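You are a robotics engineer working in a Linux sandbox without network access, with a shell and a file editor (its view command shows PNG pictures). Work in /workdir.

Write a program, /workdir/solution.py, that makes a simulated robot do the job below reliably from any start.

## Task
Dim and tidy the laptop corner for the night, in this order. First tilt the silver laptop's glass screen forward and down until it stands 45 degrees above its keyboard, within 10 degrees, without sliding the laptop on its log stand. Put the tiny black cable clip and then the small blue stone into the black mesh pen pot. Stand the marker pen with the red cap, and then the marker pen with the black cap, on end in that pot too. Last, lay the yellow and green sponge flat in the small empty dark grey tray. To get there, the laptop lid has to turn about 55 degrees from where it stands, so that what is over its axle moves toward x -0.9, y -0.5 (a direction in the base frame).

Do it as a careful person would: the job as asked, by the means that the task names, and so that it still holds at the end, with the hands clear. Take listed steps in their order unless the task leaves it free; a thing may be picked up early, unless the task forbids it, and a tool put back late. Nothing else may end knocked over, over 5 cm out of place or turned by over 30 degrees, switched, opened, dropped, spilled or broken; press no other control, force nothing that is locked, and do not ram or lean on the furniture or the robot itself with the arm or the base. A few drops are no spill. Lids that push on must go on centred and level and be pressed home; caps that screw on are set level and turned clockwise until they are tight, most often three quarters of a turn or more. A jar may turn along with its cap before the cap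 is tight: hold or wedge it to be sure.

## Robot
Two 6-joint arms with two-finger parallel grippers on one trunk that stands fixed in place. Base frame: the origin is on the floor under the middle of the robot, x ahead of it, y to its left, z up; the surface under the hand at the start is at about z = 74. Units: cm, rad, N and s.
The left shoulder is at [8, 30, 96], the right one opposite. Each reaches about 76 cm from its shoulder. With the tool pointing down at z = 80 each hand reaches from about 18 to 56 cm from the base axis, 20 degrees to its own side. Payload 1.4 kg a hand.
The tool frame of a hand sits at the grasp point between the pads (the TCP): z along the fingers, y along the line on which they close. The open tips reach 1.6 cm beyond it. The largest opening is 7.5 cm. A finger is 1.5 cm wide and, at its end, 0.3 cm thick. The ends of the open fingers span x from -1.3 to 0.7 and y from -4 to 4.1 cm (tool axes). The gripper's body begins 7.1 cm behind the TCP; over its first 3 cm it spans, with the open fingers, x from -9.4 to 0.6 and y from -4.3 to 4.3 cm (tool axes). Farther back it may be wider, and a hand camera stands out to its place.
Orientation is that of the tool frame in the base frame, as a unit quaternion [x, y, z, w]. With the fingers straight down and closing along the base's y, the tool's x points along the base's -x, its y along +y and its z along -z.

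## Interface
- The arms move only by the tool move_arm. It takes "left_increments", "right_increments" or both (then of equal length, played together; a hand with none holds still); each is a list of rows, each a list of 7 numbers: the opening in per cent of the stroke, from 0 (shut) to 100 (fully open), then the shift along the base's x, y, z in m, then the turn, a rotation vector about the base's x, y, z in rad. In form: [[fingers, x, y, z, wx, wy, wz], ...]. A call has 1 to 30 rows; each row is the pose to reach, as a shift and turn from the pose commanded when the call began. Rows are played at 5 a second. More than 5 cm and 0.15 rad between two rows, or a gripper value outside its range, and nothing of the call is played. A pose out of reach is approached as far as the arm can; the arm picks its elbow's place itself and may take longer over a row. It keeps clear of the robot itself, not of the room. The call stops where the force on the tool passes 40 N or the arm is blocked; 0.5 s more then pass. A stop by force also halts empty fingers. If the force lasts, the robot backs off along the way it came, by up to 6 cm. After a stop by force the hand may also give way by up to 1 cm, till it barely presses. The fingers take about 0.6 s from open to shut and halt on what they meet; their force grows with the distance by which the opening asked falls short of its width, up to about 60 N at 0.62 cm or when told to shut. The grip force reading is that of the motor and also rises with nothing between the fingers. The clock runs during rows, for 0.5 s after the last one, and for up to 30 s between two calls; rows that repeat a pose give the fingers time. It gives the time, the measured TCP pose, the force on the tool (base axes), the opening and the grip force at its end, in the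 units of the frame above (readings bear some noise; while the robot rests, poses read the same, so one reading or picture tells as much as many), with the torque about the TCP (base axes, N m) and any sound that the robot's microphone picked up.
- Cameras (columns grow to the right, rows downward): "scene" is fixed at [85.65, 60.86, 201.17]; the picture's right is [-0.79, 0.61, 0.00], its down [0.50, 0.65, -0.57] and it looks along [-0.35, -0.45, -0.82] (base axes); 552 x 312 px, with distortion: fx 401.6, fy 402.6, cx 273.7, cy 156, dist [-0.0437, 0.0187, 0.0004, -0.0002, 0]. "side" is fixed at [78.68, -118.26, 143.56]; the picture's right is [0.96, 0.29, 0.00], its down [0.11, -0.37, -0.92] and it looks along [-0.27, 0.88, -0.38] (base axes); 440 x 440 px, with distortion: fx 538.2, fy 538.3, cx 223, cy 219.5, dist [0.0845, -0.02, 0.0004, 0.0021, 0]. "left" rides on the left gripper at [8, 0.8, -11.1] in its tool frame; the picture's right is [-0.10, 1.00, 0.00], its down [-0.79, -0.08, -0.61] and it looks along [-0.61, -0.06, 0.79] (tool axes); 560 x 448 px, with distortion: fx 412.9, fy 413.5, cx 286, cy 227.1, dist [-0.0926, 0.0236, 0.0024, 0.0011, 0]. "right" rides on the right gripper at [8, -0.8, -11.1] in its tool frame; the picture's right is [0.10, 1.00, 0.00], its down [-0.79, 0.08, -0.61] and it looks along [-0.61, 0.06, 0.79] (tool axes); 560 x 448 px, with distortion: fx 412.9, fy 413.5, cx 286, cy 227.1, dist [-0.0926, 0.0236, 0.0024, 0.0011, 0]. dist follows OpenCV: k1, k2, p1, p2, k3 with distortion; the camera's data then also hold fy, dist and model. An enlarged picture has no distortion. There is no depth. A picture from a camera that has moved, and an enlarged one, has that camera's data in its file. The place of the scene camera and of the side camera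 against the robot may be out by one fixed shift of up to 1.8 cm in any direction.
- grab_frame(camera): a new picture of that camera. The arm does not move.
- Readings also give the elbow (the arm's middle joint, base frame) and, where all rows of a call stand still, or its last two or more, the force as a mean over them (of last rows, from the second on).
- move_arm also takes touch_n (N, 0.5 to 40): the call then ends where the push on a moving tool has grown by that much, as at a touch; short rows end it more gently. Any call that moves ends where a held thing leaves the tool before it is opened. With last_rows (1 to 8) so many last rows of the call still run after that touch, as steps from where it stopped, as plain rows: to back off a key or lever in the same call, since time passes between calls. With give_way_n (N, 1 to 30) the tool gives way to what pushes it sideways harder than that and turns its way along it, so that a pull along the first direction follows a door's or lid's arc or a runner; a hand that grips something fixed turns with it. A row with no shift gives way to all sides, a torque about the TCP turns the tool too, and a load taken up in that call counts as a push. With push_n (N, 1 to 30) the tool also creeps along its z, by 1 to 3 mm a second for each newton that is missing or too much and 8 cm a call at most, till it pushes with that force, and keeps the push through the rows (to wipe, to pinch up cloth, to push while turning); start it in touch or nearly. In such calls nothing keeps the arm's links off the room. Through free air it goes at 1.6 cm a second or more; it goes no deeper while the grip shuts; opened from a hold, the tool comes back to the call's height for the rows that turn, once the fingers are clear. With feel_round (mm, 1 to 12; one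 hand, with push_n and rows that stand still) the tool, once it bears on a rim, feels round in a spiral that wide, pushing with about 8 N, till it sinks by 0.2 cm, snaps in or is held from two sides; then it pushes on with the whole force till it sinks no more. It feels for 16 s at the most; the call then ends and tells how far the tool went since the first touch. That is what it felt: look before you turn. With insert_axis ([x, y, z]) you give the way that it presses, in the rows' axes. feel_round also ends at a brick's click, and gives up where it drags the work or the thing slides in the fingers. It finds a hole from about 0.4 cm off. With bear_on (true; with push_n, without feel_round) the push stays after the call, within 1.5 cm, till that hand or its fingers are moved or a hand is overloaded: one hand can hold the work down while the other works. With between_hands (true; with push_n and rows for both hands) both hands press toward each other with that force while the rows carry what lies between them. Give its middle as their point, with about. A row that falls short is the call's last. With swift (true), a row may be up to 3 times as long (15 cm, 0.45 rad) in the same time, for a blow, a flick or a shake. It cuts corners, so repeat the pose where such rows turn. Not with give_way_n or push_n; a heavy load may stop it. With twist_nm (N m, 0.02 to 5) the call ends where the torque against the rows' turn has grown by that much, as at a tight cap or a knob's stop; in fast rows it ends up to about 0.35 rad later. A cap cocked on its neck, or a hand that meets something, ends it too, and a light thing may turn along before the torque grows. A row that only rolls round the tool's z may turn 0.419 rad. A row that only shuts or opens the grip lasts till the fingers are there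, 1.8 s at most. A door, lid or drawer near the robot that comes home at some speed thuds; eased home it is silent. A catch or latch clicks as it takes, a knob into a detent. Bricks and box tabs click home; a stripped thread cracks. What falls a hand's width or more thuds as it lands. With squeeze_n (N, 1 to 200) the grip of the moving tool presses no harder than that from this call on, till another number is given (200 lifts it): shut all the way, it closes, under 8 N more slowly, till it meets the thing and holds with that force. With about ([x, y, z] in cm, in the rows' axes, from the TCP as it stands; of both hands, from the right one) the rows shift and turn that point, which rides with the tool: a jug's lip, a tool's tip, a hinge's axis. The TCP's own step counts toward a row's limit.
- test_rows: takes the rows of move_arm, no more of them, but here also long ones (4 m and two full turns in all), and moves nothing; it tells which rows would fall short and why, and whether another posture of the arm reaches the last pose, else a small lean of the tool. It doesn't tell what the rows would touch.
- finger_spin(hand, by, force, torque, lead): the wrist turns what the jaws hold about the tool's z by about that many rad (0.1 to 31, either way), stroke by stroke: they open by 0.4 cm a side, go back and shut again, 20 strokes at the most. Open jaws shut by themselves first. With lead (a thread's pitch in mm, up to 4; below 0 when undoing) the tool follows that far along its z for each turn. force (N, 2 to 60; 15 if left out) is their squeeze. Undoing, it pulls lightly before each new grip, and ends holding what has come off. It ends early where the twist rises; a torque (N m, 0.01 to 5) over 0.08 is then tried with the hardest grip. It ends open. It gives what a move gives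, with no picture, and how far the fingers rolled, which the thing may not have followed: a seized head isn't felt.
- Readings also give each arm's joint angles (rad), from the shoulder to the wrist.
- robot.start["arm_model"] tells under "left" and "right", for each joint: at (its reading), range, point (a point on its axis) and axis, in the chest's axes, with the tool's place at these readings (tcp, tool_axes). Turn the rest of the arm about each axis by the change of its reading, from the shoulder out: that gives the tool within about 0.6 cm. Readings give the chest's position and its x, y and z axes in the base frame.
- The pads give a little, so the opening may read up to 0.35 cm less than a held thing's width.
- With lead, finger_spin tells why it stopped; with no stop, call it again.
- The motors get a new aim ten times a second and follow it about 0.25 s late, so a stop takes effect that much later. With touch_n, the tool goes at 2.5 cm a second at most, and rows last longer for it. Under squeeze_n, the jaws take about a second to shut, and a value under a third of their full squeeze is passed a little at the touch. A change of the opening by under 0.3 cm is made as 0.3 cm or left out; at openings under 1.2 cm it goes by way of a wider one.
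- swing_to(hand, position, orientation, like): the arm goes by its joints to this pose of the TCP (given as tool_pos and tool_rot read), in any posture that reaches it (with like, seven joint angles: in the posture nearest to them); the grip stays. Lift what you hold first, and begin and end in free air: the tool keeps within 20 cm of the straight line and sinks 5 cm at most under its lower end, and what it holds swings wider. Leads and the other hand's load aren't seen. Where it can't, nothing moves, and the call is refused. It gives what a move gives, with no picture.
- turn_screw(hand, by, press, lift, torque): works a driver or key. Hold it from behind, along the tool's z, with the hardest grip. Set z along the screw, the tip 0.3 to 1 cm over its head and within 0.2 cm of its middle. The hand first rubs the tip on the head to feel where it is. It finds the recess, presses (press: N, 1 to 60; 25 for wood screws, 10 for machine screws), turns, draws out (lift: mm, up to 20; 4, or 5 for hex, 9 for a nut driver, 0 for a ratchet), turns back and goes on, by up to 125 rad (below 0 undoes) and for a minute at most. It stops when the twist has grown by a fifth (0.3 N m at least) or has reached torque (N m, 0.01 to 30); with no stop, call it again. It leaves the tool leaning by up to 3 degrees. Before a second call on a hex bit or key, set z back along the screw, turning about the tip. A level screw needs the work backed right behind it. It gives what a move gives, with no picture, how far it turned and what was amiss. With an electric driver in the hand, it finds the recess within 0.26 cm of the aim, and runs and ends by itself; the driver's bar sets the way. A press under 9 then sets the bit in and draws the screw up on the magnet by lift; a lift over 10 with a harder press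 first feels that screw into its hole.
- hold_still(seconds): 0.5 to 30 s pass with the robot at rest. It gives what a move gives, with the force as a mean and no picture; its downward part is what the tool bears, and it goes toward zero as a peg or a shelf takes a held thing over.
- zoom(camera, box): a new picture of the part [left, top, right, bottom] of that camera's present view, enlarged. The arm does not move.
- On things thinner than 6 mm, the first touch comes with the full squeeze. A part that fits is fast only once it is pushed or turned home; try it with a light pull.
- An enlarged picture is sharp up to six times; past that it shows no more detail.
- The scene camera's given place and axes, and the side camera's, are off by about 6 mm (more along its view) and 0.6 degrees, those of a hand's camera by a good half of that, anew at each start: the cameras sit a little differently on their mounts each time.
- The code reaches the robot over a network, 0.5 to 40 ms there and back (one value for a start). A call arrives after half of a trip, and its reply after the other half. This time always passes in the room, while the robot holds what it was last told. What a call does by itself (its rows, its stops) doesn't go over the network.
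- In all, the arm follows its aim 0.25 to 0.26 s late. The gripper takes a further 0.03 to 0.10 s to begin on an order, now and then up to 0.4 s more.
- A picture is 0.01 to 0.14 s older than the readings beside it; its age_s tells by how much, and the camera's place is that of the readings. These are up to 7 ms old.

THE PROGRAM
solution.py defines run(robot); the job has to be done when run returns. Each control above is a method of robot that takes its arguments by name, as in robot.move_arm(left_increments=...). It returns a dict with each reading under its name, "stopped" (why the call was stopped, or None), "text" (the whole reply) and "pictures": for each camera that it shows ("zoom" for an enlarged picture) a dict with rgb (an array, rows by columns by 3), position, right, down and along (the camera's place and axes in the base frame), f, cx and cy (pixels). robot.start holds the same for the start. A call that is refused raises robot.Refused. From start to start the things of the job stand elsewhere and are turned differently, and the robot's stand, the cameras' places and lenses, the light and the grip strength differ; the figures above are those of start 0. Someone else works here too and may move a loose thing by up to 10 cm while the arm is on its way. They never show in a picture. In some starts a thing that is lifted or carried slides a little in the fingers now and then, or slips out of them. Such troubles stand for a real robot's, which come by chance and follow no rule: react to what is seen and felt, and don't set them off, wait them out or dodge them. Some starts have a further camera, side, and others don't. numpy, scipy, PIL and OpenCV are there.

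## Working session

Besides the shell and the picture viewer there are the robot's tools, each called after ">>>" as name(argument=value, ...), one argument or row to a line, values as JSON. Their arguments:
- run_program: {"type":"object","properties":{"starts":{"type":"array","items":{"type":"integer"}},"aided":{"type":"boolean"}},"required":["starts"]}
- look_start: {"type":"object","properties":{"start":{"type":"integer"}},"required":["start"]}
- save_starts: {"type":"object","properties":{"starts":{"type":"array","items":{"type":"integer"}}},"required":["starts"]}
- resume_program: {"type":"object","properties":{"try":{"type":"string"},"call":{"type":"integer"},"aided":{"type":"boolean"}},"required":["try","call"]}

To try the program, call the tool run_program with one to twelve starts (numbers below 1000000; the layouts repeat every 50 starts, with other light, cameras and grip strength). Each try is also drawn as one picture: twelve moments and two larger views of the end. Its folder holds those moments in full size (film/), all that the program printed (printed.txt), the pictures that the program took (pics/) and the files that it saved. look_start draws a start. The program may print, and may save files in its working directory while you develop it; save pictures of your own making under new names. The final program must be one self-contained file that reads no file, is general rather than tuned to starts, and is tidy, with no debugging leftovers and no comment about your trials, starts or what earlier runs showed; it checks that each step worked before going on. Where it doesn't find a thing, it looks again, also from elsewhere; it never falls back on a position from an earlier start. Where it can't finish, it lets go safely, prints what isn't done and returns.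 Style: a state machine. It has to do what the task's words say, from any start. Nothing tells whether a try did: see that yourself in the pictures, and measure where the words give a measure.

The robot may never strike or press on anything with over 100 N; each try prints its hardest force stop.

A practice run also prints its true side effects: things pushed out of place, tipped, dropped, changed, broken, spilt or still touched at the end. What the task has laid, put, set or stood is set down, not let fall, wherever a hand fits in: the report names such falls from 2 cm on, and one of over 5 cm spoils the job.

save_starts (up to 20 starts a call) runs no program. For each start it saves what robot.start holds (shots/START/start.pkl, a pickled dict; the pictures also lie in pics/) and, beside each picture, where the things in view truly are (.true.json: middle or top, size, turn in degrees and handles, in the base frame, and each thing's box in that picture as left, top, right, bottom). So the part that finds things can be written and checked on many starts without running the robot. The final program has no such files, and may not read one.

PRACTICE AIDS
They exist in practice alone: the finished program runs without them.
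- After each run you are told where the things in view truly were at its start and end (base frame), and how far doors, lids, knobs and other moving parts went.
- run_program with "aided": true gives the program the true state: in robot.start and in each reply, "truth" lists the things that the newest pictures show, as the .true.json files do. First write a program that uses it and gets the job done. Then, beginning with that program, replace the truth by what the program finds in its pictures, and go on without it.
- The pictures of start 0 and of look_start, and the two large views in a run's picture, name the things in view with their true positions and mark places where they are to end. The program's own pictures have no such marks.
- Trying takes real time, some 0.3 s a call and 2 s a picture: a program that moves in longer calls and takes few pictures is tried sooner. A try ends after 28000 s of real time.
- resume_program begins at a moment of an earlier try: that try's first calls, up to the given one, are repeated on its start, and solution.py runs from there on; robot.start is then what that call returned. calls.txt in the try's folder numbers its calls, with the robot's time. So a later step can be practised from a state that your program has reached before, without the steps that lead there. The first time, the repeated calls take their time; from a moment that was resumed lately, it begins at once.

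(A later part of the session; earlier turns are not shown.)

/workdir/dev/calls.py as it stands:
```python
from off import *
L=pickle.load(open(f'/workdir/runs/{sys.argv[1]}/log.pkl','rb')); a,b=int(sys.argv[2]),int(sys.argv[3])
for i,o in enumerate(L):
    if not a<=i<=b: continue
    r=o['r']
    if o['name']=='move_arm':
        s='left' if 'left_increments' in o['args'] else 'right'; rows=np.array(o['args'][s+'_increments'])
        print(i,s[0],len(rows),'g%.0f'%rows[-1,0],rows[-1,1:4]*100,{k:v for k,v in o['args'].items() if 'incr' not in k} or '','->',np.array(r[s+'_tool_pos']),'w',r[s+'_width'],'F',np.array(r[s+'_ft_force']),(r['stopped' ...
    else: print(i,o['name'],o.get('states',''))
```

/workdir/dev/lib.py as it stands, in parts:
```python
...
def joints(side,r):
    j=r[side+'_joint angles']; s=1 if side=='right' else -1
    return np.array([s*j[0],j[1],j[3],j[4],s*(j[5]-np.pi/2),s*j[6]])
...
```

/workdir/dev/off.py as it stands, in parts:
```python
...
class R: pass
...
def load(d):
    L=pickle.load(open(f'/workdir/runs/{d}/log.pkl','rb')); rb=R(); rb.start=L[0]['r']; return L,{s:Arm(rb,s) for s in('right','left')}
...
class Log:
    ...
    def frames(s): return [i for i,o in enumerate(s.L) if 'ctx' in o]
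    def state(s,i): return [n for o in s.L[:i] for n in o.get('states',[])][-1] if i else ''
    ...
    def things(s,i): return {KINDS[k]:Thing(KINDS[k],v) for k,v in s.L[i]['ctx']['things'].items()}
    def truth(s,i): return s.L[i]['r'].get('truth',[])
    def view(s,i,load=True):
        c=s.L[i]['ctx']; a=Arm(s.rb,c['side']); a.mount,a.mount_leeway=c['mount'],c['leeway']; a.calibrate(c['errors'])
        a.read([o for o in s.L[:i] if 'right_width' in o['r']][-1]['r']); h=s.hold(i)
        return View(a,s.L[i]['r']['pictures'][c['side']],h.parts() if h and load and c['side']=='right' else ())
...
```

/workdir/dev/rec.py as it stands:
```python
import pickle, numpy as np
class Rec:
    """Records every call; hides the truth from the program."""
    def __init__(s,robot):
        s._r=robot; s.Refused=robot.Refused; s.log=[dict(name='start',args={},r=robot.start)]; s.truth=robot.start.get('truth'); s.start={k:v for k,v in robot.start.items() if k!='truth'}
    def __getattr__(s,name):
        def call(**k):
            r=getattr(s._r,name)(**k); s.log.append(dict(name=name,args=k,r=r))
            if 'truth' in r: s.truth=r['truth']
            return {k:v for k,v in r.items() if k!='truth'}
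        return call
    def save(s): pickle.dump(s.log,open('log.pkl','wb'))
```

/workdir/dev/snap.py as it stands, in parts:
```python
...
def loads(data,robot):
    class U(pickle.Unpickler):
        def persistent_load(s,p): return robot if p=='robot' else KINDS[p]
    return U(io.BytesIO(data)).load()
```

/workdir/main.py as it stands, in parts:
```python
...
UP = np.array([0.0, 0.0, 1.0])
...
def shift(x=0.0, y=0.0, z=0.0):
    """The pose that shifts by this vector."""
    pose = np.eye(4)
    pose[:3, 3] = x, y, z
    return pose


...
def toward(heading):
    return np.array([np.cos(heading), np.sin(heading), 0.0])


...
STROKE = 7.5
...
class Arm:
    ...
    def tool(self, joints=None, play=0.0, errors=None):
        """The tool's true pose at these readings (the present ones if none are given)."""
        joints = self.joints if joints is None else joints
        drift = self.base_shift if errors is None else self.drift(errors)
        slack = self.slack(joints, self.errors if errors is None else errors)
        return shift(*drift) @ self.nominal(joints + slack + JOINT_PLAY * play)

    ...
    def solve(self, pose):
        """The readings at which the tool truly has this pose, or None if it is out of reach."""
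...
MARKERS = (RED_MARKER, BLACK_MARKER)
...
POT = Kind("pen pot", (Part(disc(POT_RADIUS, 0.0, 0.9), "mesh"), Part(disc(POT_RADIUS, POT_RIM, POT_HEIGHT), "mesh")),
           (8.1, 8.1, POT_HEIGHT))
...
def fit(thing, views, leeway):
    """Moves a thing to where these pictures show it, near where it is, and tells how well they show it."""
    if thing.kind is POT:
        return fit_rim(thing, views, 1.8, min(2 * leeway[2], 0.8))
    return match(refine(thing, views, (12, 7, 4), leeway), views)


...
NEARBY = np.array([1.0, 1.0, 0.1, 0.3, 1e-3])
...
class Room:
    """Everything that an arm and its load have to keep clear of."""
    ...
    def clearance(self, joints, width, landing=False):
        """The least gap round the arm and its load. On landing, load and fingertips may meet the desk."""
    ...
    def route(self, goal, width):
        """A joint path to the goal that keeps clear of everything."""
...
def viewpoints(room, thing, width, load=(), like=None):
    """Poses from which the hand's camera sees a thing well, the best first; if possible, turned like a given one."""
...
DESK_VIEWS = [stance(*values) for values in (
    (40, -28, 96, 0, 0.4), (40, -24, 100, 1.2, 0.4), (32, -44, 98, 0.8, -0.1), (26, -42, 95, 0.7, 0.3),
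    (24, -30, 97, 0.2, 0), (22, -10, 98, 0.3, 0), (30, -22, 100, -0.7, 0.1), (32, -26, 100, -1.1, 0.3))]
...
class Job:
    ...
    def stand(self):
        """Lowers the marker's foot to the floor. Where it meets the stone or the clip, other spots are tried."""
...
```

```bash
cd /workdir/dev; cat t50.py; cat t52.py; cat t41.py; cat off.py; grep -n "" ../runs/034_start34/trace.txt | sed -n '20,90p' | cut -c1-220
```

```text
# planner scores per spot at a snapshot
from off import *
import zlib,snap
run,call=sys.argv[1].split(':')
first,data=pickle.load(open(f'/workdir/runs/{run}/snaps.pkl','rb'))[int(call)][0]
D=snap.loads(zlib.decompress(data),R()); S=D['scene']; A=D['right']; hold=D['hold']
print(first,'lying',{k.name:v for k,v in S.lying.items()},'standing',{k.name:v[[0,-1]] for k,v in S.standing.items()},'pot',S.things[POT].state,hold.ends())
room=Room(S,A,hold,(hold.kind,)); mid=room.pot.state[:3]; b=room.bearing(mid); op=hold.width+1.6; print('bearing',b)
for spot,sc in landings(S,b):
    I=sorted(ways_in(S,spot),key=lambda w:-w[0])[:10]; U=sorted(ways_up(S,spot,b),key=lambda w:-w[0])[:10]
    s=f'{spot[:2]} free {floor_room(S,spot[None])[0]:.1f} sc {sc:.1f} in {I[0][0]:.1f} up {U[0][0]:.1f} |'
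    for t in (0,-.35,.35,-.7,.7):
        def fc(ways,steps):
            for score,way in ways:
                g=room.gap((standing_pose(hold,b+t,mid+way[k][0],way[k][1]) for k in steps),op,landing=True)
                if g>.25: return '%.1f'%(score+2*min(g,1))
            return 'x'
        s+=f' {fc(I,(-1,0,-5,-3))}/{fc(U,(-1,0))}'
    print(s)
# floor estimates after the red marker vs truth, with crops
from off import *
import glob,os
ims=[]
for d in sorted(sum([glob.glob(f'../runs/{a}*') for a in sys.argv[1:]],[])):
    if not os.path.exists(d+'/log.pkl'): continue
    d=d.split('/')[-1]
    G=Log(d); F=[i for i in G.frames() if G.state(i)=='check_pot' and 'marker with the red cap' not in G.L[i]['ctx']['things'] and 'marker with the black cap' in G.L[i]['ctx']['things']][-2:]
    if not F: continue
    V=[G.view(i) for i in F]; pot=G.things(F[0])[POT]; fit(pot,V,NEARBY)
    q,pts=max((search_standing(RED_MARKER,e,V,pot) for e in(1,-1)),key=lambda x:x[0])
    for v in V: v.hide((pts[:, None] + disc(0.6, 0, 0)).reshape(-1, 3))
    est=search_pot_floor(V,pot,True)
    T={}
    for i in range(F[-1]+1):
        for t in G.truth(i):
            if 'centre' in t: T[t['name']]=t
        for t in G.truth(i):
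            if t['name'] in('cable clip','blue stone') and 'centre' in t: T[t['name']]=dict(t,rel=(np.array(t['centre'])-T['pen pot']['centre'])[:2]) if 'pen pot' in T else t
    s=d
    for K in(STONE,CLIP):
        t=T[K.name]; tr=t['rel']; s+=f" {K.name[-5:]} true {tr} err {np.linalg.norm(est[K]-tr) if K in est else -1:.1f}"
    print(s)
    for v in V:
        g=np.dstack([*np.meshgrid(np.linspace(4.5,-4.5,180),np.linspace(4.5,-4.5,180))][::-1]+[np.full((180,180),1.2)])+pot.state[:3]
        im=np.clip(255*(sample(v.rgb,v.project(g))[:,:,::-1]/255)**.7*1.5,0,255).astype(np.uint8)
        for K in(STONE,CLIP):
            tr=T[K.name]['rel']; cv2.circle(im,tuple((90-20*tr[::-1]).astype(int).tolist()),2,(0,255,0),-1)
            if K in est: cv2.circle(im,tuple((90-20*est[K][::-1]).astype(int).tolist()),2,(0,0,255),-1)
        ims.append(im)
sheet(ims,8,1)
# markers in the pot by call: offset of the middle, z, tilt, foot z
from off import *
for d in sys.argv[1:]:
    G=Log(d); base=getattr(G,'base',0); print(d); last=None; p0=None; st=''
    for i,o in enumerate(G.L):
        T=o['r'].get('truth',[]); p=[t for t in T if t['name']=='pen pot' and 'centre' in t]
        ms=[t for t in T if t['name']=='marker pen' and p and np.linalg.norm(np.array(t['centre'])-p[0]['centre'])<6.5 and t['centre'][2]>78]
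        if p and ms:
            p0=p0 or p[0]['centre']; op=o['args'].get('right_increments',[[0]])[-1][0] if o['name']=='move_arm' else 0
            s=' '.join('(%.1f %.1f %.1f t%d f%.1f)'%(*(np.array(t['centre'])-p[0]['centre']+[0,0,78.9]),t['tilt'],t['foot_top_z'][0]) for t in ms)+' pot %.1f %.1f t%d'%(*(np.array(p[0]['centre'])-p0)[:2],p[0]['tilt'])
            if s!=last: print(' ',base+i,st[:7],'o%d'%op,s)
            last=s
        st=o.get('states',[st])[-1]
import sys,pickle,time,json; sys.path[:0]=['/workdir','/workdir/dev']
from main import *
import main
from e2 import things
np.set_printoptions(precision=2,suppress=True,linewidth=170)
class R: pass
NAMES={CLIP:'cable clip',STONE:'blue stone',RED_MARKER:'marker pen',BLACK_MARKER:'marker pen',SPONGE:'sponge',TRAY:'parts tray',POT:'pen pot'}
def true_things(truth):
    T=things(truth); o={}
    for K in DESK_KINDS:
        tt=[t for t in T if t[0]==NAMES[K]]
        if tt: t=tt[-1] if K is BLACK_MARKER else tt[0]; o[K]=Thing(K,(*t[1],DESK,t[2],0))
    for t in truth:
        if t['name']=='laptop lid': o[LID]=Thing(LID,(*t['pivot'],np.radians(210),np.radians(t['now'])))
    return o
def load(d):
    L=pickle.load(open(f'/workdir/runs/{d}/log.pkl','rb')); rb=R(); rb.start=L[0]['r']; return L,{s:Arm(rb,s) for s in('right','left')}
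def views(L,arms):
    for o in L[1:]:
        if o['name']=='move_arm':
            for a in arms.values(): a.read(o['r'])
        if o['name']=='grab_frame' and o['args']['camera'] in arms:
            s=o['args']['camera']; yield View(arms[s],o['r']['pictures'][s])
def draw(v,ths,label=''):
    im=np.clip(v.rgb[:,:,::-1]*1.3,0,255).astype(np.uint8); im[v.hidden>0]//=2
    for t in ths:
        for p in [x.points for x in t.kind.parts]: cv2.polylines(im,[(hull(v.project(apply(t.pose,p)))*16).astype(np.int32)],True,(0,255,255),1,cv2.LINE_AA,4)
    cv2.putText(im,label,(5,440),0,.8,(0,255,255)); return im
def sheet(ims,n=4,f=.75,name='a'):
    ims=[cv2.resize(i,None,fx=f,fy=f,interpolation=cv2.INTER_AREA) for i in ims]; ims+=[ims[0]*0]*(-len(ims)%n)
    cv2.imwrite(f'/workdir/view/{name}.png',np.vstack([np.hstack(ims[i:i+n]) for i in range(0,len(ims),n)]))
def crop(v,t,half,size=280,reach=4,gain=1.6):
    u=v.project(t.state[:3]+[0,0,t.kind.size[2]/2]); h=half*413/np.linalg.norm(t.state[:3]-v.camera[:3,3]); k=size/2/h
    M=np.array([[k,0,size/2-k*u[0]],[0,k,size/2-k*u[1]]]); im=np.clip(v.rgb[:,:,::-1]*gain,0,255).astype(np.uint8); im[v.hidden>0]//=2
    im=cv2.warpAffine(im,M,(size,size),flags=cv2.INTER_CUBIC); f=lambda p:p@M[:,:2].T+M[:,2]
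    for p in [x.points for x in t.kind.parts]: cv2.polylines(im,[(hull(f(v.project(apply(t.pose,p))))*16).astype(np.int32)],True,(0,255,255),1,cv2.LINE_AA,4)
    for p in f(v.outline(t,reach).pixels): cv2.circle(im,tuple(p.round().astype(int).tolist()),2,(0,0,255),-1)
    c=v.colours(t); cv2.putText(im,f'{match(t,[v]):.2f} c{c.mean() if len(c) else 0:.2f}',(3,14),0,.5,(255,0,255)); return im
def calibrated(d,n=8):
    """views calibrated on the true things"""
    L,arms=load(d); T=true_things(L[0]['r']['truth']); S=Scene(list(arms.values())); g=views(L,arms); V=[next(g) for _ in range(n)]
    S.survey(V)
    for t in T.values(): t.leeway=np.array([.05,.05,.03,.01,1e-3])
    for it in range(3):
        for v in V:
            v.outlines={}; v.reset()
            for K in DESK_KINDS:
                s=refine(T[K].copy(),[v],(10,6,4),NEARBY)
                if match(s,[v])>.45: v.outlines[T[K]]=v.outline(s,3)
        S.adjust()
    return S,T,V

def shot_truth(st):
    import glob
    best=[]
    for f in sorted(glob.glob(f'/workdir/shots/{st}/pics/*.true.json')):
        for t in json.load(open(f))['things']:
            key=(t['name'],str(t.get('centre',t.get('top'))))
            if key not in [k for k,_ in best]: best.append((key,t))
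    sc=json.load(open(f'/workdir/shots/{st}/pics/000_scene.true.json'))['things']
    keys=[(t['name'],str(t.get('centre',t.get('top')))) for t in sc]
    return sc+[t for k,t in best if k not in keys]
KINDS={k.name:k for k in (*DESK_KINDS,LID)}
class Log:
    def __init__(s,d):
        s.L=pickle.load(open(f'/workdir/runs/{d}/log.pkl','rb')); s.rb=R(); s.rb.start=s.L[0]['r']
        if 'origin' in s.L[0]: s.rb.start=pickle.load(open(f'/workdir/runs/{d}/start.pkl','rb')); s.base=s.L[0]['origin'][1]
    def frames(s): return [i for i,o in enumerate(s.L) if 'ctx' in o]
    def state(s,i): return [n for o in s.L[:i] for n in o.get('states',[])][-1] if i else ''
    def hold(s,i):
        h=s.L[i]['ctx']['hold']; return h and Hold(KINDS[h[0]],*h[1:])
    def things(s,i): return {KINDS[k]:Thing(KINDS[k],v) for k,v in s.L[i]['ctx']['things'].items()}
    def truth(s,i): return s.L[i]['r'].get('truth',[])
    def view(s,i,load=True):
        c=s.L[i]['ctx']; a=Arm(s.rb,c['side']); a.mount,a.mount_leeway=c['mount'],c['leeway']; a.calibrate(c['errors'])
        a.read([o for o in s.L[:i] if 'right_width' in o['r']][-1]['r']); h=s.hold(i)
        return View(a,s.L[i]['r']['pictures'][c['side']],h.parts() if h and load and c['side']=='right' else ())
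def raw(v,label='',gain=1.3,gamma=1):
    im=np.clip(255*(v.rgb[:,:,::-1]/255)**gamma*gain,0,255).astype(np.uint8); cv2.putText(im,label,(5,440),0,.8,(0,255,255)); return im
20:[145 t399] stand short 13.47 spot [ 0.72 -2.7   0.4 ] lean [-0.9   3.35  9.4 ] score -4.5
21:Setback in STAND: the marker with the black cap did not get into the pot
22:[149 t408] recover [151 t415] aim [153 t424] offer align 0.92 [ 1.23 -1.87 -1.2 ]
23:pot 0.87 [ 0.06 -0.42  0.  ] held 0.89 [-0.22 -0.24  0.24  0.01 -0.01]
24:[156 t433] stand short 2.47 spot [-1.98  1.98  0.4 ] lean [-0.34  0.34  9.4 ] score -5.2
25:[166 t463] offer pot 0.88 [0.58 0.75 0.  ] held 0.92 [ 0.25 -0.03 -0.11 -0.   -0.02]
26:[168 t470] stand short 0.36 spot [-1.4  -2.42  0.4 ] lean [-0.74  2.89  9.4 ] score -4.8
27:ends [-0.49 -0.93  0.78 -1.56  2.88 13.62]
28:[181 t494] check_pot Setback in CHECK_POT: there is no clear way
29:[181 t494] recover [181 t494] search Setback in SEARCH: there is no clear way
30:[181 t494] recover [181 t494] search Setback in SEARCH: there is no clear way
31:[181 t494] recover [181 t494] search Setback in SEARCH: there is no clear way
32:[181 t494] recover [181 t494] search Setback in SEARCH: there is no clear way
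33:[181 t494] recover [181 t494] search Setback in SEARCH: there is no clear way
34:[181 t494] recover [181 t494] search Setback in SEARCH: there is no clear way
35:[181 t494] recover [181 t494] search Setback in SEARCH: there is no clear way
36:[181 t494] finish Setback in FINISH: there is no clear way
37:Not done: stand the marker with the black cap in the pot.
38:Not done: lay the sponge in the tray.
```

```bash
cd /workdir/dev; cat > t60.py <<'E'
from off import *
import zlib,snap
run,call=sys.argv[1].split(':')
first,data=pickle.load(open(f'/workdir/runs/{run}/snaps.pkl','rb'))[int(call)][0]
D=snap.loads(zlib.decompress(data),R()); S=D['scene']; A=D['right']; L=D['left']; hold=D['hold']
room=Room(S,A,hold); print(first,A.joints,A.width,A.opening,'clear',room.clearance(A.joints,A.width), A.tool()[:3,3],L.tool()[:3,3],S.things[POT].state)
print({k.name:v[[0,-1]] for k,v in S.standing.items()})
for z in (0,2,4,6,9):
    for back in (0,4):
        j=A.solve(shift(*(z*UP-back*toward(A.joints[0])))@A.tool()); print(z,back,j, None if j is None else (room.clearance(j,A.width),room.clearance(j,7.5)))
for p in viewpoints(room,S.things[POT],STROKE)[:2]+DESK_VIEWS[:2]:
    try: room.route(A.solve(p),7.5); print('ok')
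    except Setback as e: print(e)
E
python3 t60.py 034_start34:181; python3 t41.py 034_start34 | tail -30; python3 calls.py 034_start34 172 182 | cut -c1-200
```

```text
check_pot [ 0.75  0.72  2.01 -1.16  0.71 -0.25] 3.51 3.49 clear 2.254065678625625 [54.52 -1.83 91.02] [24.02 48.08 98.  ] [58.25 -5.82 74.   -0.05  0.  ]
{'marker with the red cap': array([[ 2.87,  0.44,  1.98],
       [-1.11, -1.38, 13.83]]), 'marker with the black cap': array([[-0.49, -0.93,  0.78],
       [-1.56,  2.88, 13.62]])}
0 0 [ 0.75  0.72  2.01 -1.16  0.71 -0.25] (np.float64(2.2529678968777986), np.float64(1.975036459547293))
0 4 [ 0.75  0.63  2.2  -1.27  0.71 -0.25] (np.float64(3.398442497680757), np.float64(3.734589118062346))
2 0 [ 0.75  0.66  2.   -1.1   0.71 -0.25] (np.float64(1.132741885799256), np.float64(0.7876843611554676))
2 4 [ 0.75  0.56  2.2  -1.19  0.71 -0.25] (np.float64(4.678971225917575), np.float64(4.180436825724405))
4 0 [ 0.75  0.6   2.   -1.03  0.71 -0.25] (np.float64(1.1509436225769383), np.float64(0.1342074932819599))
4 4 [ 0.75  0.49  2.19 -1.12  0.71 -0.25] (np.float64(5.003552784725571), np.float64(3.927315365660882))
6 0 [ 0.75  0.55  1.98 -0.97  0.71 -0.25] (np.float64(1.4567785097532706), np.float64(-0.22339333370326697))
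6 4 [ 0.75  0.43  2.17 -1.05  0.71 -0.25] (np.float64(5.007995227971561), np.float64(3.439933060400936))
9 0 [ 0.75  0.48  1.95 -0.86  0.71 -0.25] (np.float64(2.2953640809740676), np.float64(0.5137950899188594))
9 4 [ 0.75  0.35  2.14 -0.93  0.71 -0.25] (np.float64(5.497514740039534), np.float64(3.559748693121714))
there is no clear way
there is no clear way
there is no clear way
there is no clear way
  104 stand o0 (2.2 -0.4 84.1 t91 f77.2) pot 0.0 0.0 t0
  105 stand o0 (2.1 -0.4 82.2 t92 f75.3) pot 0.3 -0.1 t0
  106 stand o0 (2.1 -0.3 81.2 t92 f74.4) pot 0.3 -0.1 t0
  107 stand o0 (0.9 -0.8 81.2 t85 f74.3) pot 0.3 -0.1 t0
  108 stand o0 (0.8 -0.7 81.2 t85 f74.3) pot 0.3 -0.1 t0
  109 stand o0 (1.5 -0.6 81.2 t84 f74.3) pot 0.3 -0.1 t0
  110 stand o0 (1.8 -0.6 81.2 t85 f74.3) pot 0.3 -0.1 t0
  112 stand o80 (1.5 -0.7 81.2 t88 f74.4) pot 0.3 -0.1 t0
  113 stand o80 (1.2 -0.5 81.1 t90 f74.4) pot 0.3 -0.1 t0
  139 stand o0 (1.2 -0.5 81.1 t90 f74.4) (-1.6 1.8 84.3 t87 f77.4) pot 0.3 -0.1 t0
  140 stand o0 (1.1 -0.6 81.1 t90 f74.4) (-1.6 1.8 83.9 t87 f77.0) pot 0.8 0.3 t0
  143 stand o0 (1.2 -0.6 81.1 t90 f74.4) pot 0.7 0.3 t0
  147 stand o0 (1.7 -0.3 81.2 t85 f74.4) pot 0.7 0.3 t0
  148 stand o0 (1.3 -0.5 81.2 t89 f74.4) pot 0.7 0.3 t0
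  149 stand o0 (-0.4 -0.2 80.6 t106 f74.1) pot 0.7 0.3 t0
  160 stand o0 (-0.4 -0.2 80.6 t107 f74.1) pot 0.7 0.3 t0
  161 stand o0 (-0.3 -0.5 80.6 t109 f74.1) pot 0.7 0.3 t0
  162 stand o0 (-0.3 -0.5 80.6 t109 f74.1) (-1.6 1.3 84.6 t86 f77.7) pot 0.7 0.3 t0
  163 stand o0 (-0.3 -0.5 80.6 t109 f74.1) (-1.8 1.2 83.8 t87 f76.9) pot 1.2 0.6 t0
  164 stand o0 (-0.4 -0.5 80.6 t109 f74.1) (-1.9 1.2 83.7 t87 f76.9) pot 1.3 0.6 t0
  166 stand o0 (-0.3 -0.5 80.6 t110 f74.1) pot 1.0 0.6 t0
  172 stand o0 (-0.3 -0.6 80.6 t110 f74.1) pot 1.0 0.6 t0
  173 stand o0 (0.2 -1.3 80.6 t114 f74.1) pot 1.0 0.6 t0
  174 stand o0 (0.5 -1.5 80.7 t114 f74.1) (-1.9 -0.3 83.9 t104 f77.1) pot 1.0 0.6 t0
  175 stand o0 (0.2 -1.4 80.6 t114 f74.1) (-1.8 -0.3 81.8 t104 f75.0) pot 1.0 0.6 t0
  176 stand o0 (0.2 -1.4 80.6 t114 f74.1) (-1.6 -0.3 81.0 t104 f74.2) pot 1.0 0.6 t0
  177 stand o0 (0.2 -1.3 80.6 t114 f74.1) (-1.2 0.3 81.1 t104 f74.2) pot 1.0 0.6 t0
  178 stand o0 (0.2 -1.3 80.6 t113 f74.1) (-1.3 0.2 81.0 t104 f74.2) pot 1.2 0.8 t0
  179 stand o46 (0.2 -1.3 80.6 t113 f74.1) (-1.3 0.7 80.9 t109 f74.2) pot 1.2 0.8 t0
  180 stand o46 (0.2 -1.3 80.6 t113 f74.1) (-1.0 0.9 80.8 t108 f74.1) pot 1.2 0.8 t0
172 r 6 g0 [-0.06 -0.12 -1.74] {'touch_n': 18.0} -> [53.72 -1.23 94.31] w 1.7 F [-0.3 -0.1  1.9]  
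173 r 6 g0 [-0.01 -1.65 -2.31] {'touch_n': 18.0} -> [53.54 -2.82 91.82] w 1.7 F [0.2 0.6 1. ]  
174 r 6 g0 [ 0.27 -1.6  -2.51] {'touch_n': 18.0} -> [53.86 -4.54 89.42] w 1.7 F [-0.3  0.   1.9]  
175 r 6 g0 [ 0.01  0.41 -1.6 ] {'touch_n': 18.0} -> [53.83 -4.36 87.31] w 1.7 F [-2.  -2.2  1.8]  
176 r 5 g0 [ 0.03 -0.12 -1.14] {'touch_n': 18.0} -> [53.91 -4.31 86.46] w 1.7 F [ 0.1 -0.7  2.2]  
177 r 5 g0 [0.26 0.86 0.15]  -> [54.21 -3.83 86.55] w 1.7 F [-2.  -2.9  2.5]  
178 r 5 g0 [ 0.    0.2  -0.34] {'touch_n': 18.0} -> [54.25 -3.73 86.54] w 1.7 F [-1.9 -2.6  2.6]  
179 r 4 g47 [0. 0. 0.]  -> [54.24 -3.58 86.2 ] w 3.51 F [-1.6 -1.9  2.4]  
180 r 10 g47 [-0.5   1.56  6.63]  -> [53.62 -1.85 91.87] w 3.51 F [-0.2 -0.5 -4.4]  
181 l 25 g100 [-11.57  26.77  -6.91]  -> [24.22 46.82 97.68] w 7.46 F [3.  1.9 1.4]  ['check_pot', 'recover', 'search', 'recover', 'search', 'recover', 'search', 'recover', 'search', 'recover', 'searc
```

```bash
cd /workdir/dev; ls ../runs | tail -42 | tr '\n' ' '; python3 - <<'E'
from off import *
G=Log('034_start34')
for t in G.truth(180):
    if t['name'] in('marker pen','pen pot'): print(t)
E
cat snap.py; cat wrap.py; df -h /workdir | tail -1
```

```text
023_start112 023_start2 023_start3 023_start9 024_start15 024_start16 024_start18 024_start19 024_start20 024_start23 025_start19 026_start10 026_start22 026_start27 026_start30 026_start32 026_start33 026_start38 026_start7 027_start13 027_start22 027_start28 027_start38 027_start5 027_start8 028_start28 029_start28 030_start28 031_start28 032_start11 032_start14 032_start17 032_start21 032_start28 032_start6 033_start14 034_start24 034_start25 034_start26 034_start29 034_start31 034_start34 {'name': 'pen pot', 'centre': [58.3, -5.9, 78.9], 'size': [8.0, 8.0, 9.8], 'yaw': -94.0, 'tilt': 0, 'foot_top_z':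 [74.0, 83.8]}
{'name': 'marker pen', 'centre': [58.5, -7.2, 80.6], 'size': [13.5, 2.0, 1.8], 'yaw': -147.0, 'tilt': 113, 'foot_top_z': [74.1, 87.2]}
{'name': 'pen pot', 'top': [58.3, -5.9, 74.4], 'size': [5.5, 5.5], 'yaw': -94.0}
{'name': 'marker pen', 'centre': [57.3, -5.0, 80.8], 'size': [13.5, 2.0, 1.8], 'yaw': 102.0, 'tilt': 108, 'foot_top_z': [74.1, 87.5]}
import pickle,io,main
from main import *
KINDS={k.name:k for k in (*DESK_KINDS,LID)}
def _state(v): return {k:x for k,x in v.__dict__.items() if k not in('rgb','maps','hidden')}
View.__getstate__=_state
def dumps(job):
    class P(pickle.Pickler):
        def persistent_id(s,o): return 'robot' if o is job.robot else o.name if isinstance(o,Kind) and KINDS.get(o.name) is o else None
    b=io.BytesIO(); P(b).dump({k:v for k,v in job.__dict__.items() if not callable(v) or k=='robot'}); return b.getvalue()
def loads(data,robot):
    class U(pickle.Unpickler):
        def persistent_load(s,p): return robot if p=='robot' else KINDS[p]
    return U(io.BytesIO(data)).load()
import sys,time,traceback,pickle,os,json,zlib; sys.path[:0]=['/workdir','/workdir/dev']
import numpy as np, main
from main import *
from rec import Rec
import snap
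np.set_printoptions(precision=2,suppress=True,linewidth=170)
RESUME=None
STOP=None
EXP=None
def run(robot):
    import resource; print({k:v for k,v in os.environ.items() if 'THREAD' in k},cv2.getNumThreads()); cv2.setNumThreads(1); R=Rec(robot); t0=time.process_time(); first=None
    if RESUME:
        first,data=pickle.load(open(f'/workdir/runs/{RESUME[0]}/snaps.pkl','rb'))[RESUME[1]][0]
        job=Job.__new__(Job); R.log[0]['origin']=RESUME
        job.__dict__.update(Job(Rec(type('R',(),dict(Refused=robot.Refused,start=pickle.load(open(f'/workdir/runs/{RESUME[0]}/start.pkl','rb')))))).__dict__)
        job.__dict__.update(snap.loads(zlib.decompress(data),R)); job.survey=lambda:State[(RESUME[2] or first).upper()]
        for v in job.scene.views: v.maps={}
        R.log[0]['r']={**{k:v for k,v in pickle.load(open(f'/workdir/runs/{RESUME[0]}/start.pkl','rb')).items() if k=='pictures'},**R.log[0]['r']}
        pickle.dump(pickle.load(open(f'/workdir/runs/{RESUME[0]}/start.pkl','rb')),open('start.pkl','wb'))
    else: job=Job(R); pickle.dump(robot.start,open('start.pkl','wb'))
    snaps={}; base=RESUME[1] if RESUME else 0
    def traced(name):
        f=getattr(job,name)
        def g():
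            if name==STOP or STOP=='sponge' and job.todo[:1]==[SPONGE]: job.todo=[]; return State.DONE
            print(f'[{base+len(R.log)-1} t{job.right.time:.0f}] {name}',end=' ' if QUIET else '\n')
            snaps.setdefault(base+len(R.log)-1,[]).append((name,zlib.compress(snap.dumps(job),1)))
            R.log[-1].setdefault('states',[]).append(name); return f()
        setattr(job,name,g)
    QUIET=True
    for s in State:
        if s is not State.DONE: traced(s.name.lower())
    look=job.look
    def look2(arm):
        v=look(arm); h=job.hold
        R.log[-1]['ctx']=dict(side=arm.side,errors=arm.errors.copy(),mount=arm.mount,leeway=arm.mount_leeway,hold=h and (h.kind.name,h.pose,h.foot,h.width),tool=job.right.tool(),rwidth=job.right.width,watching=bool(job.watching),things={k.name:t.state.copy() for k,t in job.scene.things.items()})
        return v
    job.look=look2
    if EXP: exec(open("/workdir/dev/"+EXP).read(),dict(globals(),job=job))
    out=sys.stdout; sys.stdout=open('trace.txt','w')
    try: job.run()
    except Exception: print(traceback.format_exc())
    finally: sys.stdout.close(); sys.stdout=out; print(''.join(l[l.find('Setback'):] if 'Setback' in l else l for l in open('trace.txt') if 'Setback' in l or 'Not done' in l or 'Error' in l),end=''); print('cpu',round(time.process_time()-t0),'calls',len(R.log),'MB',resource.getrusage(0).ru_maxrss>>10); R.save(); pickle.dump(snaps,open('snaps.pkl','wb'))
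/dev/vda        252G  5.4G   76G   7% /
```

```bash
cd /workdir/dev; cat > t61.py <<'E'
# dataset of check_pot views with markers -> /tmp/stand.pkl
from off import *
import glob,os,zlib,snap
out=[]
for d in sorted(sum([glob.glob(f'../runs/{a}*') for a in sys.argv[1:]],[])):
    if not os.path.exists(d+'/snaps.pkl'): continue
    snaps=pickle.load(open(d+'/snaps.pkl','rb')); d=d.split('/')[-1]; G=Log(d); base=getattr(G,'base',0)
    for call,lst in snaps.items():
        if lst[0][0]!='check_pot': continue
        try: D=snap.loads(zlib.decompress(lst[0][1]),R())
        except Exception as e: print(d,call,e); continue
        if not D['feet']: continue
        F=[i for i in G.frames() if i>call-base][:2]
        if len(F)<2 or any(G.state(i)!='check_pot' for i in F): continue
        V=[G.view(i) for i in F]; pot=G.things(F[0])[POT]; fit(pot,V,NEARBY)
        T=G.truth(F[1]); p=[t for t in T if t['name']=='pen pot' and 'centre' in t]
        ms=[t for t in T if t['name']=='marker pen' and p and np.linalg.norm(np.array(t['centre'])-p[0]['centre'])<6.5 and t['centre'][2]>78]
        tr={}
        for K,t in zip(MARKERS,ms):
            lean=np.radians(abs(t['tilt']-90)); ax=np.r_[-D['feet'].get(K,0)*np.sin(lean)*toward(np.radians(t['yaw']))[:2],np.cos(lean)]
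            c=np.array(t['centre'])-p[0]['centre']+[0,0,4.9]; tr[K.name]=np.array([c-6.72*ax,c+6.72*ax])
        out.append(dict(run=d,call=call,F=F,pot=pot.state,feet={k.name:v for k,v in D['feet'].items()},prior={k.name:v for k,v in D['scene'].standing.items()},true=tr))
        for k in tr:
            if k in out[-1]['prior']: print(d,call,k[16:19],'true',tr[k].ravel(),'prior',out[-1]['prior'][k][[0,-1]].ravel())
pickle.dump(out,open('/tmp/stand.pkl','wb'))
E
python3 t61.py 026 027 032 033 034 | cut -c1-130
```

```text
026_start10 110 red true [ 0.12  2.29  0.38  0.08  2.51 13.82] prior [ 0.49  1.18  0.66  0.9   2.74 14.  ]
026_start10 183 red true [ 2.19  2.05  0.84 -4.19 -0.65 12.36] prior [ 0.48  1.08  0.79 -0.18  3.58 13.16]
026_start10 183 bla true [-0.99 -1.75  0.5  -1.21 -2.65 13.9 ] prior [-0.3  -1.26  0.6  -0.78 -2.78 13.95]
026_start27 108 red true [ 0.01 -2.85  0.68 -0.21 -2.75 14.12] prior [ 0.12 -1.49  0.69  0.06 -3.13 14.02]
026_start27 157 red true [-0.   -2.76  0.58 -0.2  -2.64 14.02] prior [ 0.   -3.    0.8   0.   -2.86 13.44]
026_start27 157 bla true [-1.64  1.3   0.5  -2.36  1.9  13.9 ] prior [-1.07  1.32  0.54 -2.23  2.36 13.89]
026_start30 133 red true [ 0.98  0.32  0.51 -2.78  2.08 13.29] prior [ 1.22  0.94  0.64  2.24  2.07 14.  ]
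026_start30 165 red true [ 0.98  0.32  0.51 -2.78  2.08 13.29] prior [ 1.22  0.94  0.64  2.24  2.07 14.  ]
026_start30 202 red true [ 1.13  0.52  0.51 -2.73  2.08 13.29] prior [ 1.22  0.94  0.64  2.24  2.07 14.  ]
026_start30 202 bla true [ 0.96 -1.24  0.53  2.44 -1.96 13.87] prior [ 0.9  -0.98  0.51  2.05 -2.07 13.85]
026_start32 108 red true [ 1.32 -1.82  0.48  1.48 -1.98 13.92] prior [ 1.02 -1.03  0.66  2.15 -2.19 14.  ]
026_start32 168 red true [ 0.74 -0.13 -0.05 -0.14  1.53 13.25] prior [ 2.01 -1.04  0.8   2.31 -2.19 13.38]
026_start32 168 bla true [-1.1  -2.78  0.62  0.3  -2.82 13.98] prior [-0.32 -1.22  0.65 -0.76 -2.83 13.99]
026_start33 121 red true [ 1.14  0.86  0.53  1.86  2.34 13.87] prior [ 0.65  1.27  0.64  1.45  2.63 13.99]
026_start33 169 red true [ 1.14  0.96  0.53  1.86  2.44 13.87] prior [ 1.04  0.57  0.79  2.17  2.84 13.17]
026_start33 169 bla true [-1.38 -0.44  0.53 -3.02 -0.36 13.87] prior [-1.34 -0.08  0.4  -2.93 -0.09 13.75]
026_start7 119 red true [-0.9   1.99  0.38 -1.1   2.41 13.82] prior [-0.49  1.35  0.5  -0.85  2.91 13.85]
026_start7 151 red true [-0.99  1.89  0.38 -1.21  2.31 13.82] prior [-0.52  0.59  0.79 -1.16  3.5  13.07]
026_start7 151 bla true [-0.28 -1.41  0.55  2.68 -1.99 13.65] prior [-0.65 -1.22  0.53  0.95 -2.94 13.76]
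027_start13 110 red true [-1.33 -0.23  0.67  2.93  2.43 13.13] prior [-0.58  0.96  0.54  1.7   2.54 13.69]
027_start13 143 red true [-2.84  0.65  0.78  3.84  1.35 12.42] prior [-1.4   0.07  0.78  1.74  2.18 12.84]
027_start13 143 bla true [ 0.58 -1.06  0.61 -3.58 -1.14 13.39] prior [ 0.66 -1.41  0.55 -2.32 -1.52 13.66]
027_start22 125 red true [ 1.85  0.64  0.52  2.95 -0.24 13.88] prior [ 0.9   1.06  0.74  3.22 -0.24 13.92]
027_start22 174 red true [ 1.87  0.66  0.42  2.93 -0.26 13.78] prior [ 2.04  1.44  0.79  3.23 -0.55 13.22]
027_start22 174 bla true [-0.94 -0.32  0.48 -1.06  2.92 13.52] prior [-1.06 -0.62  0.39 -2.52  1.68 13.55]
027_start28 115 red true [ 1.59 -1.09  0.38  1.81 -1.51 13.82] prior [ 1.17  0.71  0.7   2.59 -1.69 13.85]
027_start38 118 red true [ 0.78  0.14  0.53  3.02 -1.54 13.67] prior [ 0.52  1.25  0.74  2.97 -0.09 13.89]
027_start5 119 red true [-0.54 -1.65  0.65  3.74 -0.75 13.35] prior [-0.38 -1.09  0.46  2.26 -1.92 13.61]
027_start5 152 red true [-0.46 -1.66  0.73  3.86  0.46 13.27] prior [-0.85 -1.96  0.77  3.78 -0.71 12.46]
027_start5 152 bla true [-1.93  0.37  0.55 -1.67  2.23 13.85] prior [-1.84 -0.18  0.46 -1.06  2.62 13.58]
027_start8 117 red true [-0.11  0.26  0.61  2.51  2.54 13.59] prior [-0.54  0.91  0.57  1.78  2.43 13.72]
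027_start8 152 red true [-0.22  0.53  0.55  1.42  3.07 13.65] prior [-0.89  0.57  0.78  2.74  2.75 12.69]
027_start8 152 bla true [-0.63 -2.48  0.61  3.03  1.88 12.79] prior [-0.01 -1.7   0.66  2.76 -0.98 13.8 ]
032_start11 120 red true [ 0.55 -1.63  0.52  1.85 -2.17 13.88] prior [ 0.44 -1.    0.53  2.32 -1.56 13.83]
032_start11 151 red true [ 0.33 -1.48  0.58  2.67 -1.52 13.82] prior [ 0.56 -1.53  0.79  2.37 -2.49 13.27]
032_start11 151 bla true [-1.6  -1.4   0.38 -1.6  -1.4  13.82] prior [-1.89 -0.47  0.3  -2.54 -0.59 13.72]
032_start14 119 red true [-0.6  -1.7   0.38 -0.6  -1.7  13.82] prior [-0.82 -1.43  0.61 -1.21 -2.08 14.03]
032_start17 113 red true [ 0.66 -0.91  0.5   3.14 -0.29 13.7 ] prior [ 0.3  -1.13  0.43  3.01  0.08 13.54]
032_start17 145 red true [ 0.56 -0.99  0.53  3.24 -0.21 13.67] prior [ 0.6  -0.98  0.79  3.67 -0.33 13.03]
032_start17 145 bla true [-1.3  -0.3   0.38 -1.3  -0.3  13.82] prior [-1.9  -0.03  0.22 -2.55 -0.03 13.64]
032_start21 108 red true [ 0.94 -1.9   0.48  1.06 -2.1  13.92] prior [ 0.57 -0.86  0.64  1.33 -2.3  13.98]
032_start21 179 red true [ 1.4  -2.    0.38  1.4  -2.   13.82] prior [ 1.5  -1.06  0.79  1.43 -3.07 13.27]
032_start21 179 bla true [-1.22 -0.26  0.58 -3.18 -1.54 13.82] prior [-1.13  0.3   0.59 -2.69  0.73 13.94]
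032_start28 124 red true [ 1.09 -0.36  0.58  3.31  0.36 13.82] prior [ 1.12  0.12  0.6   2.72  0.54 13.94]
032_start28 157 red true [ 1.09 -0.36  0.58  3.31  0.36 13.82] prior [ 1.04 -0.48  0.8   2.24  0.19 13.36]
032_start28 157 bla true [-0.48 -2.83  0.84  0.48  4.03 12.36] prior [-1.51 -0.95  0.57 -1.86  2.29 13.61]
032_start6 138 red true [ 1.    0.78  0.55  2.2   2.22 13.85] prior [ 0.87  0.71  0.52  1.96  1.83 13.86]
032_start6 169 red true [ 1.06  0.98  0.53  2.14  2.22 13.87] prior [ 1.53  1.04  0.8   2.49  2.19 13.35]
032_start6 169 bla true [-1.37 -1.09  0.52 -2.63 -1.71 13.88] prior [-1.08 -0.61  0.38 -2.44 -1.4  13.72]
033_start14 117 red true [ 0.58 -1.98  0.48  0.62 -2.22 13.92] prior [ 0.73 -0.95  0.73  1.48 -2.36 14.07]
033_start14 212 red true [ 0.48 -1.75  0.49  0.52 -2.45 13.91] prior [ 0.52 -1.07  0.79  1.17 -3.35 13.21]
033_start14 212 bla true [-1.1   1.1   0.38 -1.1   1.1  13.82] prior [-0.97  1.8   0.55 -1.33  2.32 13.98]
034_start24 115 red true [-0.71  1.53  0.5  -0.69  2.47 13.9 ] prior [-0.91  0.74  0.3  -0.33  2.74 13.58]
034_start24 152 red true [-0.73  1.32  0.51 -0.67  2.48 13.89] prior [-1.02  1.06  0.79 -1.62  3.07 13.26]
034_start24 152 bla true [ 1.87  1.06  0.38  2.33  0.94 13.82] prior [ 0.91  1.59  0.5   2.54  0.78 13.82]
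034_start25 121 red true [ 0.65 -0.84  0.58  3.55  0.64 13.62] prior [ 0.74 -0.98  0.58  2.71 -0.97 13.88]
034_start25 153 red true [ 0.55 -0.84  0.58  3.45  0.64 13.62] prior [ 1.08 -0.96  0.79  3.57  0.35 13.11]
034_start25 153 bla true [-1.54  0.96  0.49 -2.06  1.44 13.91] prior [-0.97  0.78  0.37 -2.05  1.94 13.71]
034_start26 134 red true [ 1.5  -0.4   0.38  1.5  -0.4  13.82] prior [ 1.07 -0.32  0.25  2.65 -0.65 13.59]
034_start26 180 red true [ 1.4  -0.4   0.38  1.4  -0.4  13.82] prior [ 1.52  0.    0.8   2.05  0.   13.43]
034_start26 180 bla true [-1.53 -0.46  0.4  -2.47 -0.54 13.8 ] prior [-1.03  0.05  0.73 -2.77  0.02 14.06]
034_start26 208 red true [ 1.4  -0.4   0.38  1.4  -0.4  13.82] prior [ 1.52  0.    0.8   2.05  0.   13.43]
034_start26 208 bla true [-1.53 -0.46  0.4  -2.47 -0.54 13.8 ] prior [-1.03  0.05  0.73 -2.77  0.02 14.06]
034_start29 126 red true [ 0.69  0.54  0.4   2.91 -0.74 13.6 ] prior [-0.02  1.4   0.59  1.77  2.38 13.87]
034_start29 157 red true [ 0.67 -0.01  0.25  2.13 -1.19 13.55] prior [-0.85  0.94  0.77  3.9  -0.91 12.33]
034_start29 157 bla true [ 1.    1.9   0.38  1.    1.9  13.82] prior [ 1.15  1.83  0.45  1.22  1.9  13.89]
034_start31 123 red true [ 0.4   1.1   0.38  0.4   1.1  13.82] prior [ 0.62  0.95  0.56  1.44  2.3  13.9 ]
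034_start31 158 red true [ 0.5   1.3   0.38  0.5   1.3  13.82] prior [ 0.97  1.47  0.8  -0.04  0.48 13.36]
034_start31 158 bla true [-2.5  -0.26  0.38 -2.7  -0.14 13.82] prior [-1.19 -0.75  0.29 -2.16 -1.85 13.65]
034_start34 114 red true [ 1.2  -0.5   0.38  1.2  -0.5  13.82] prior [ 1.34 -0.13  0.66  2.76 -0.61 14.02]
```

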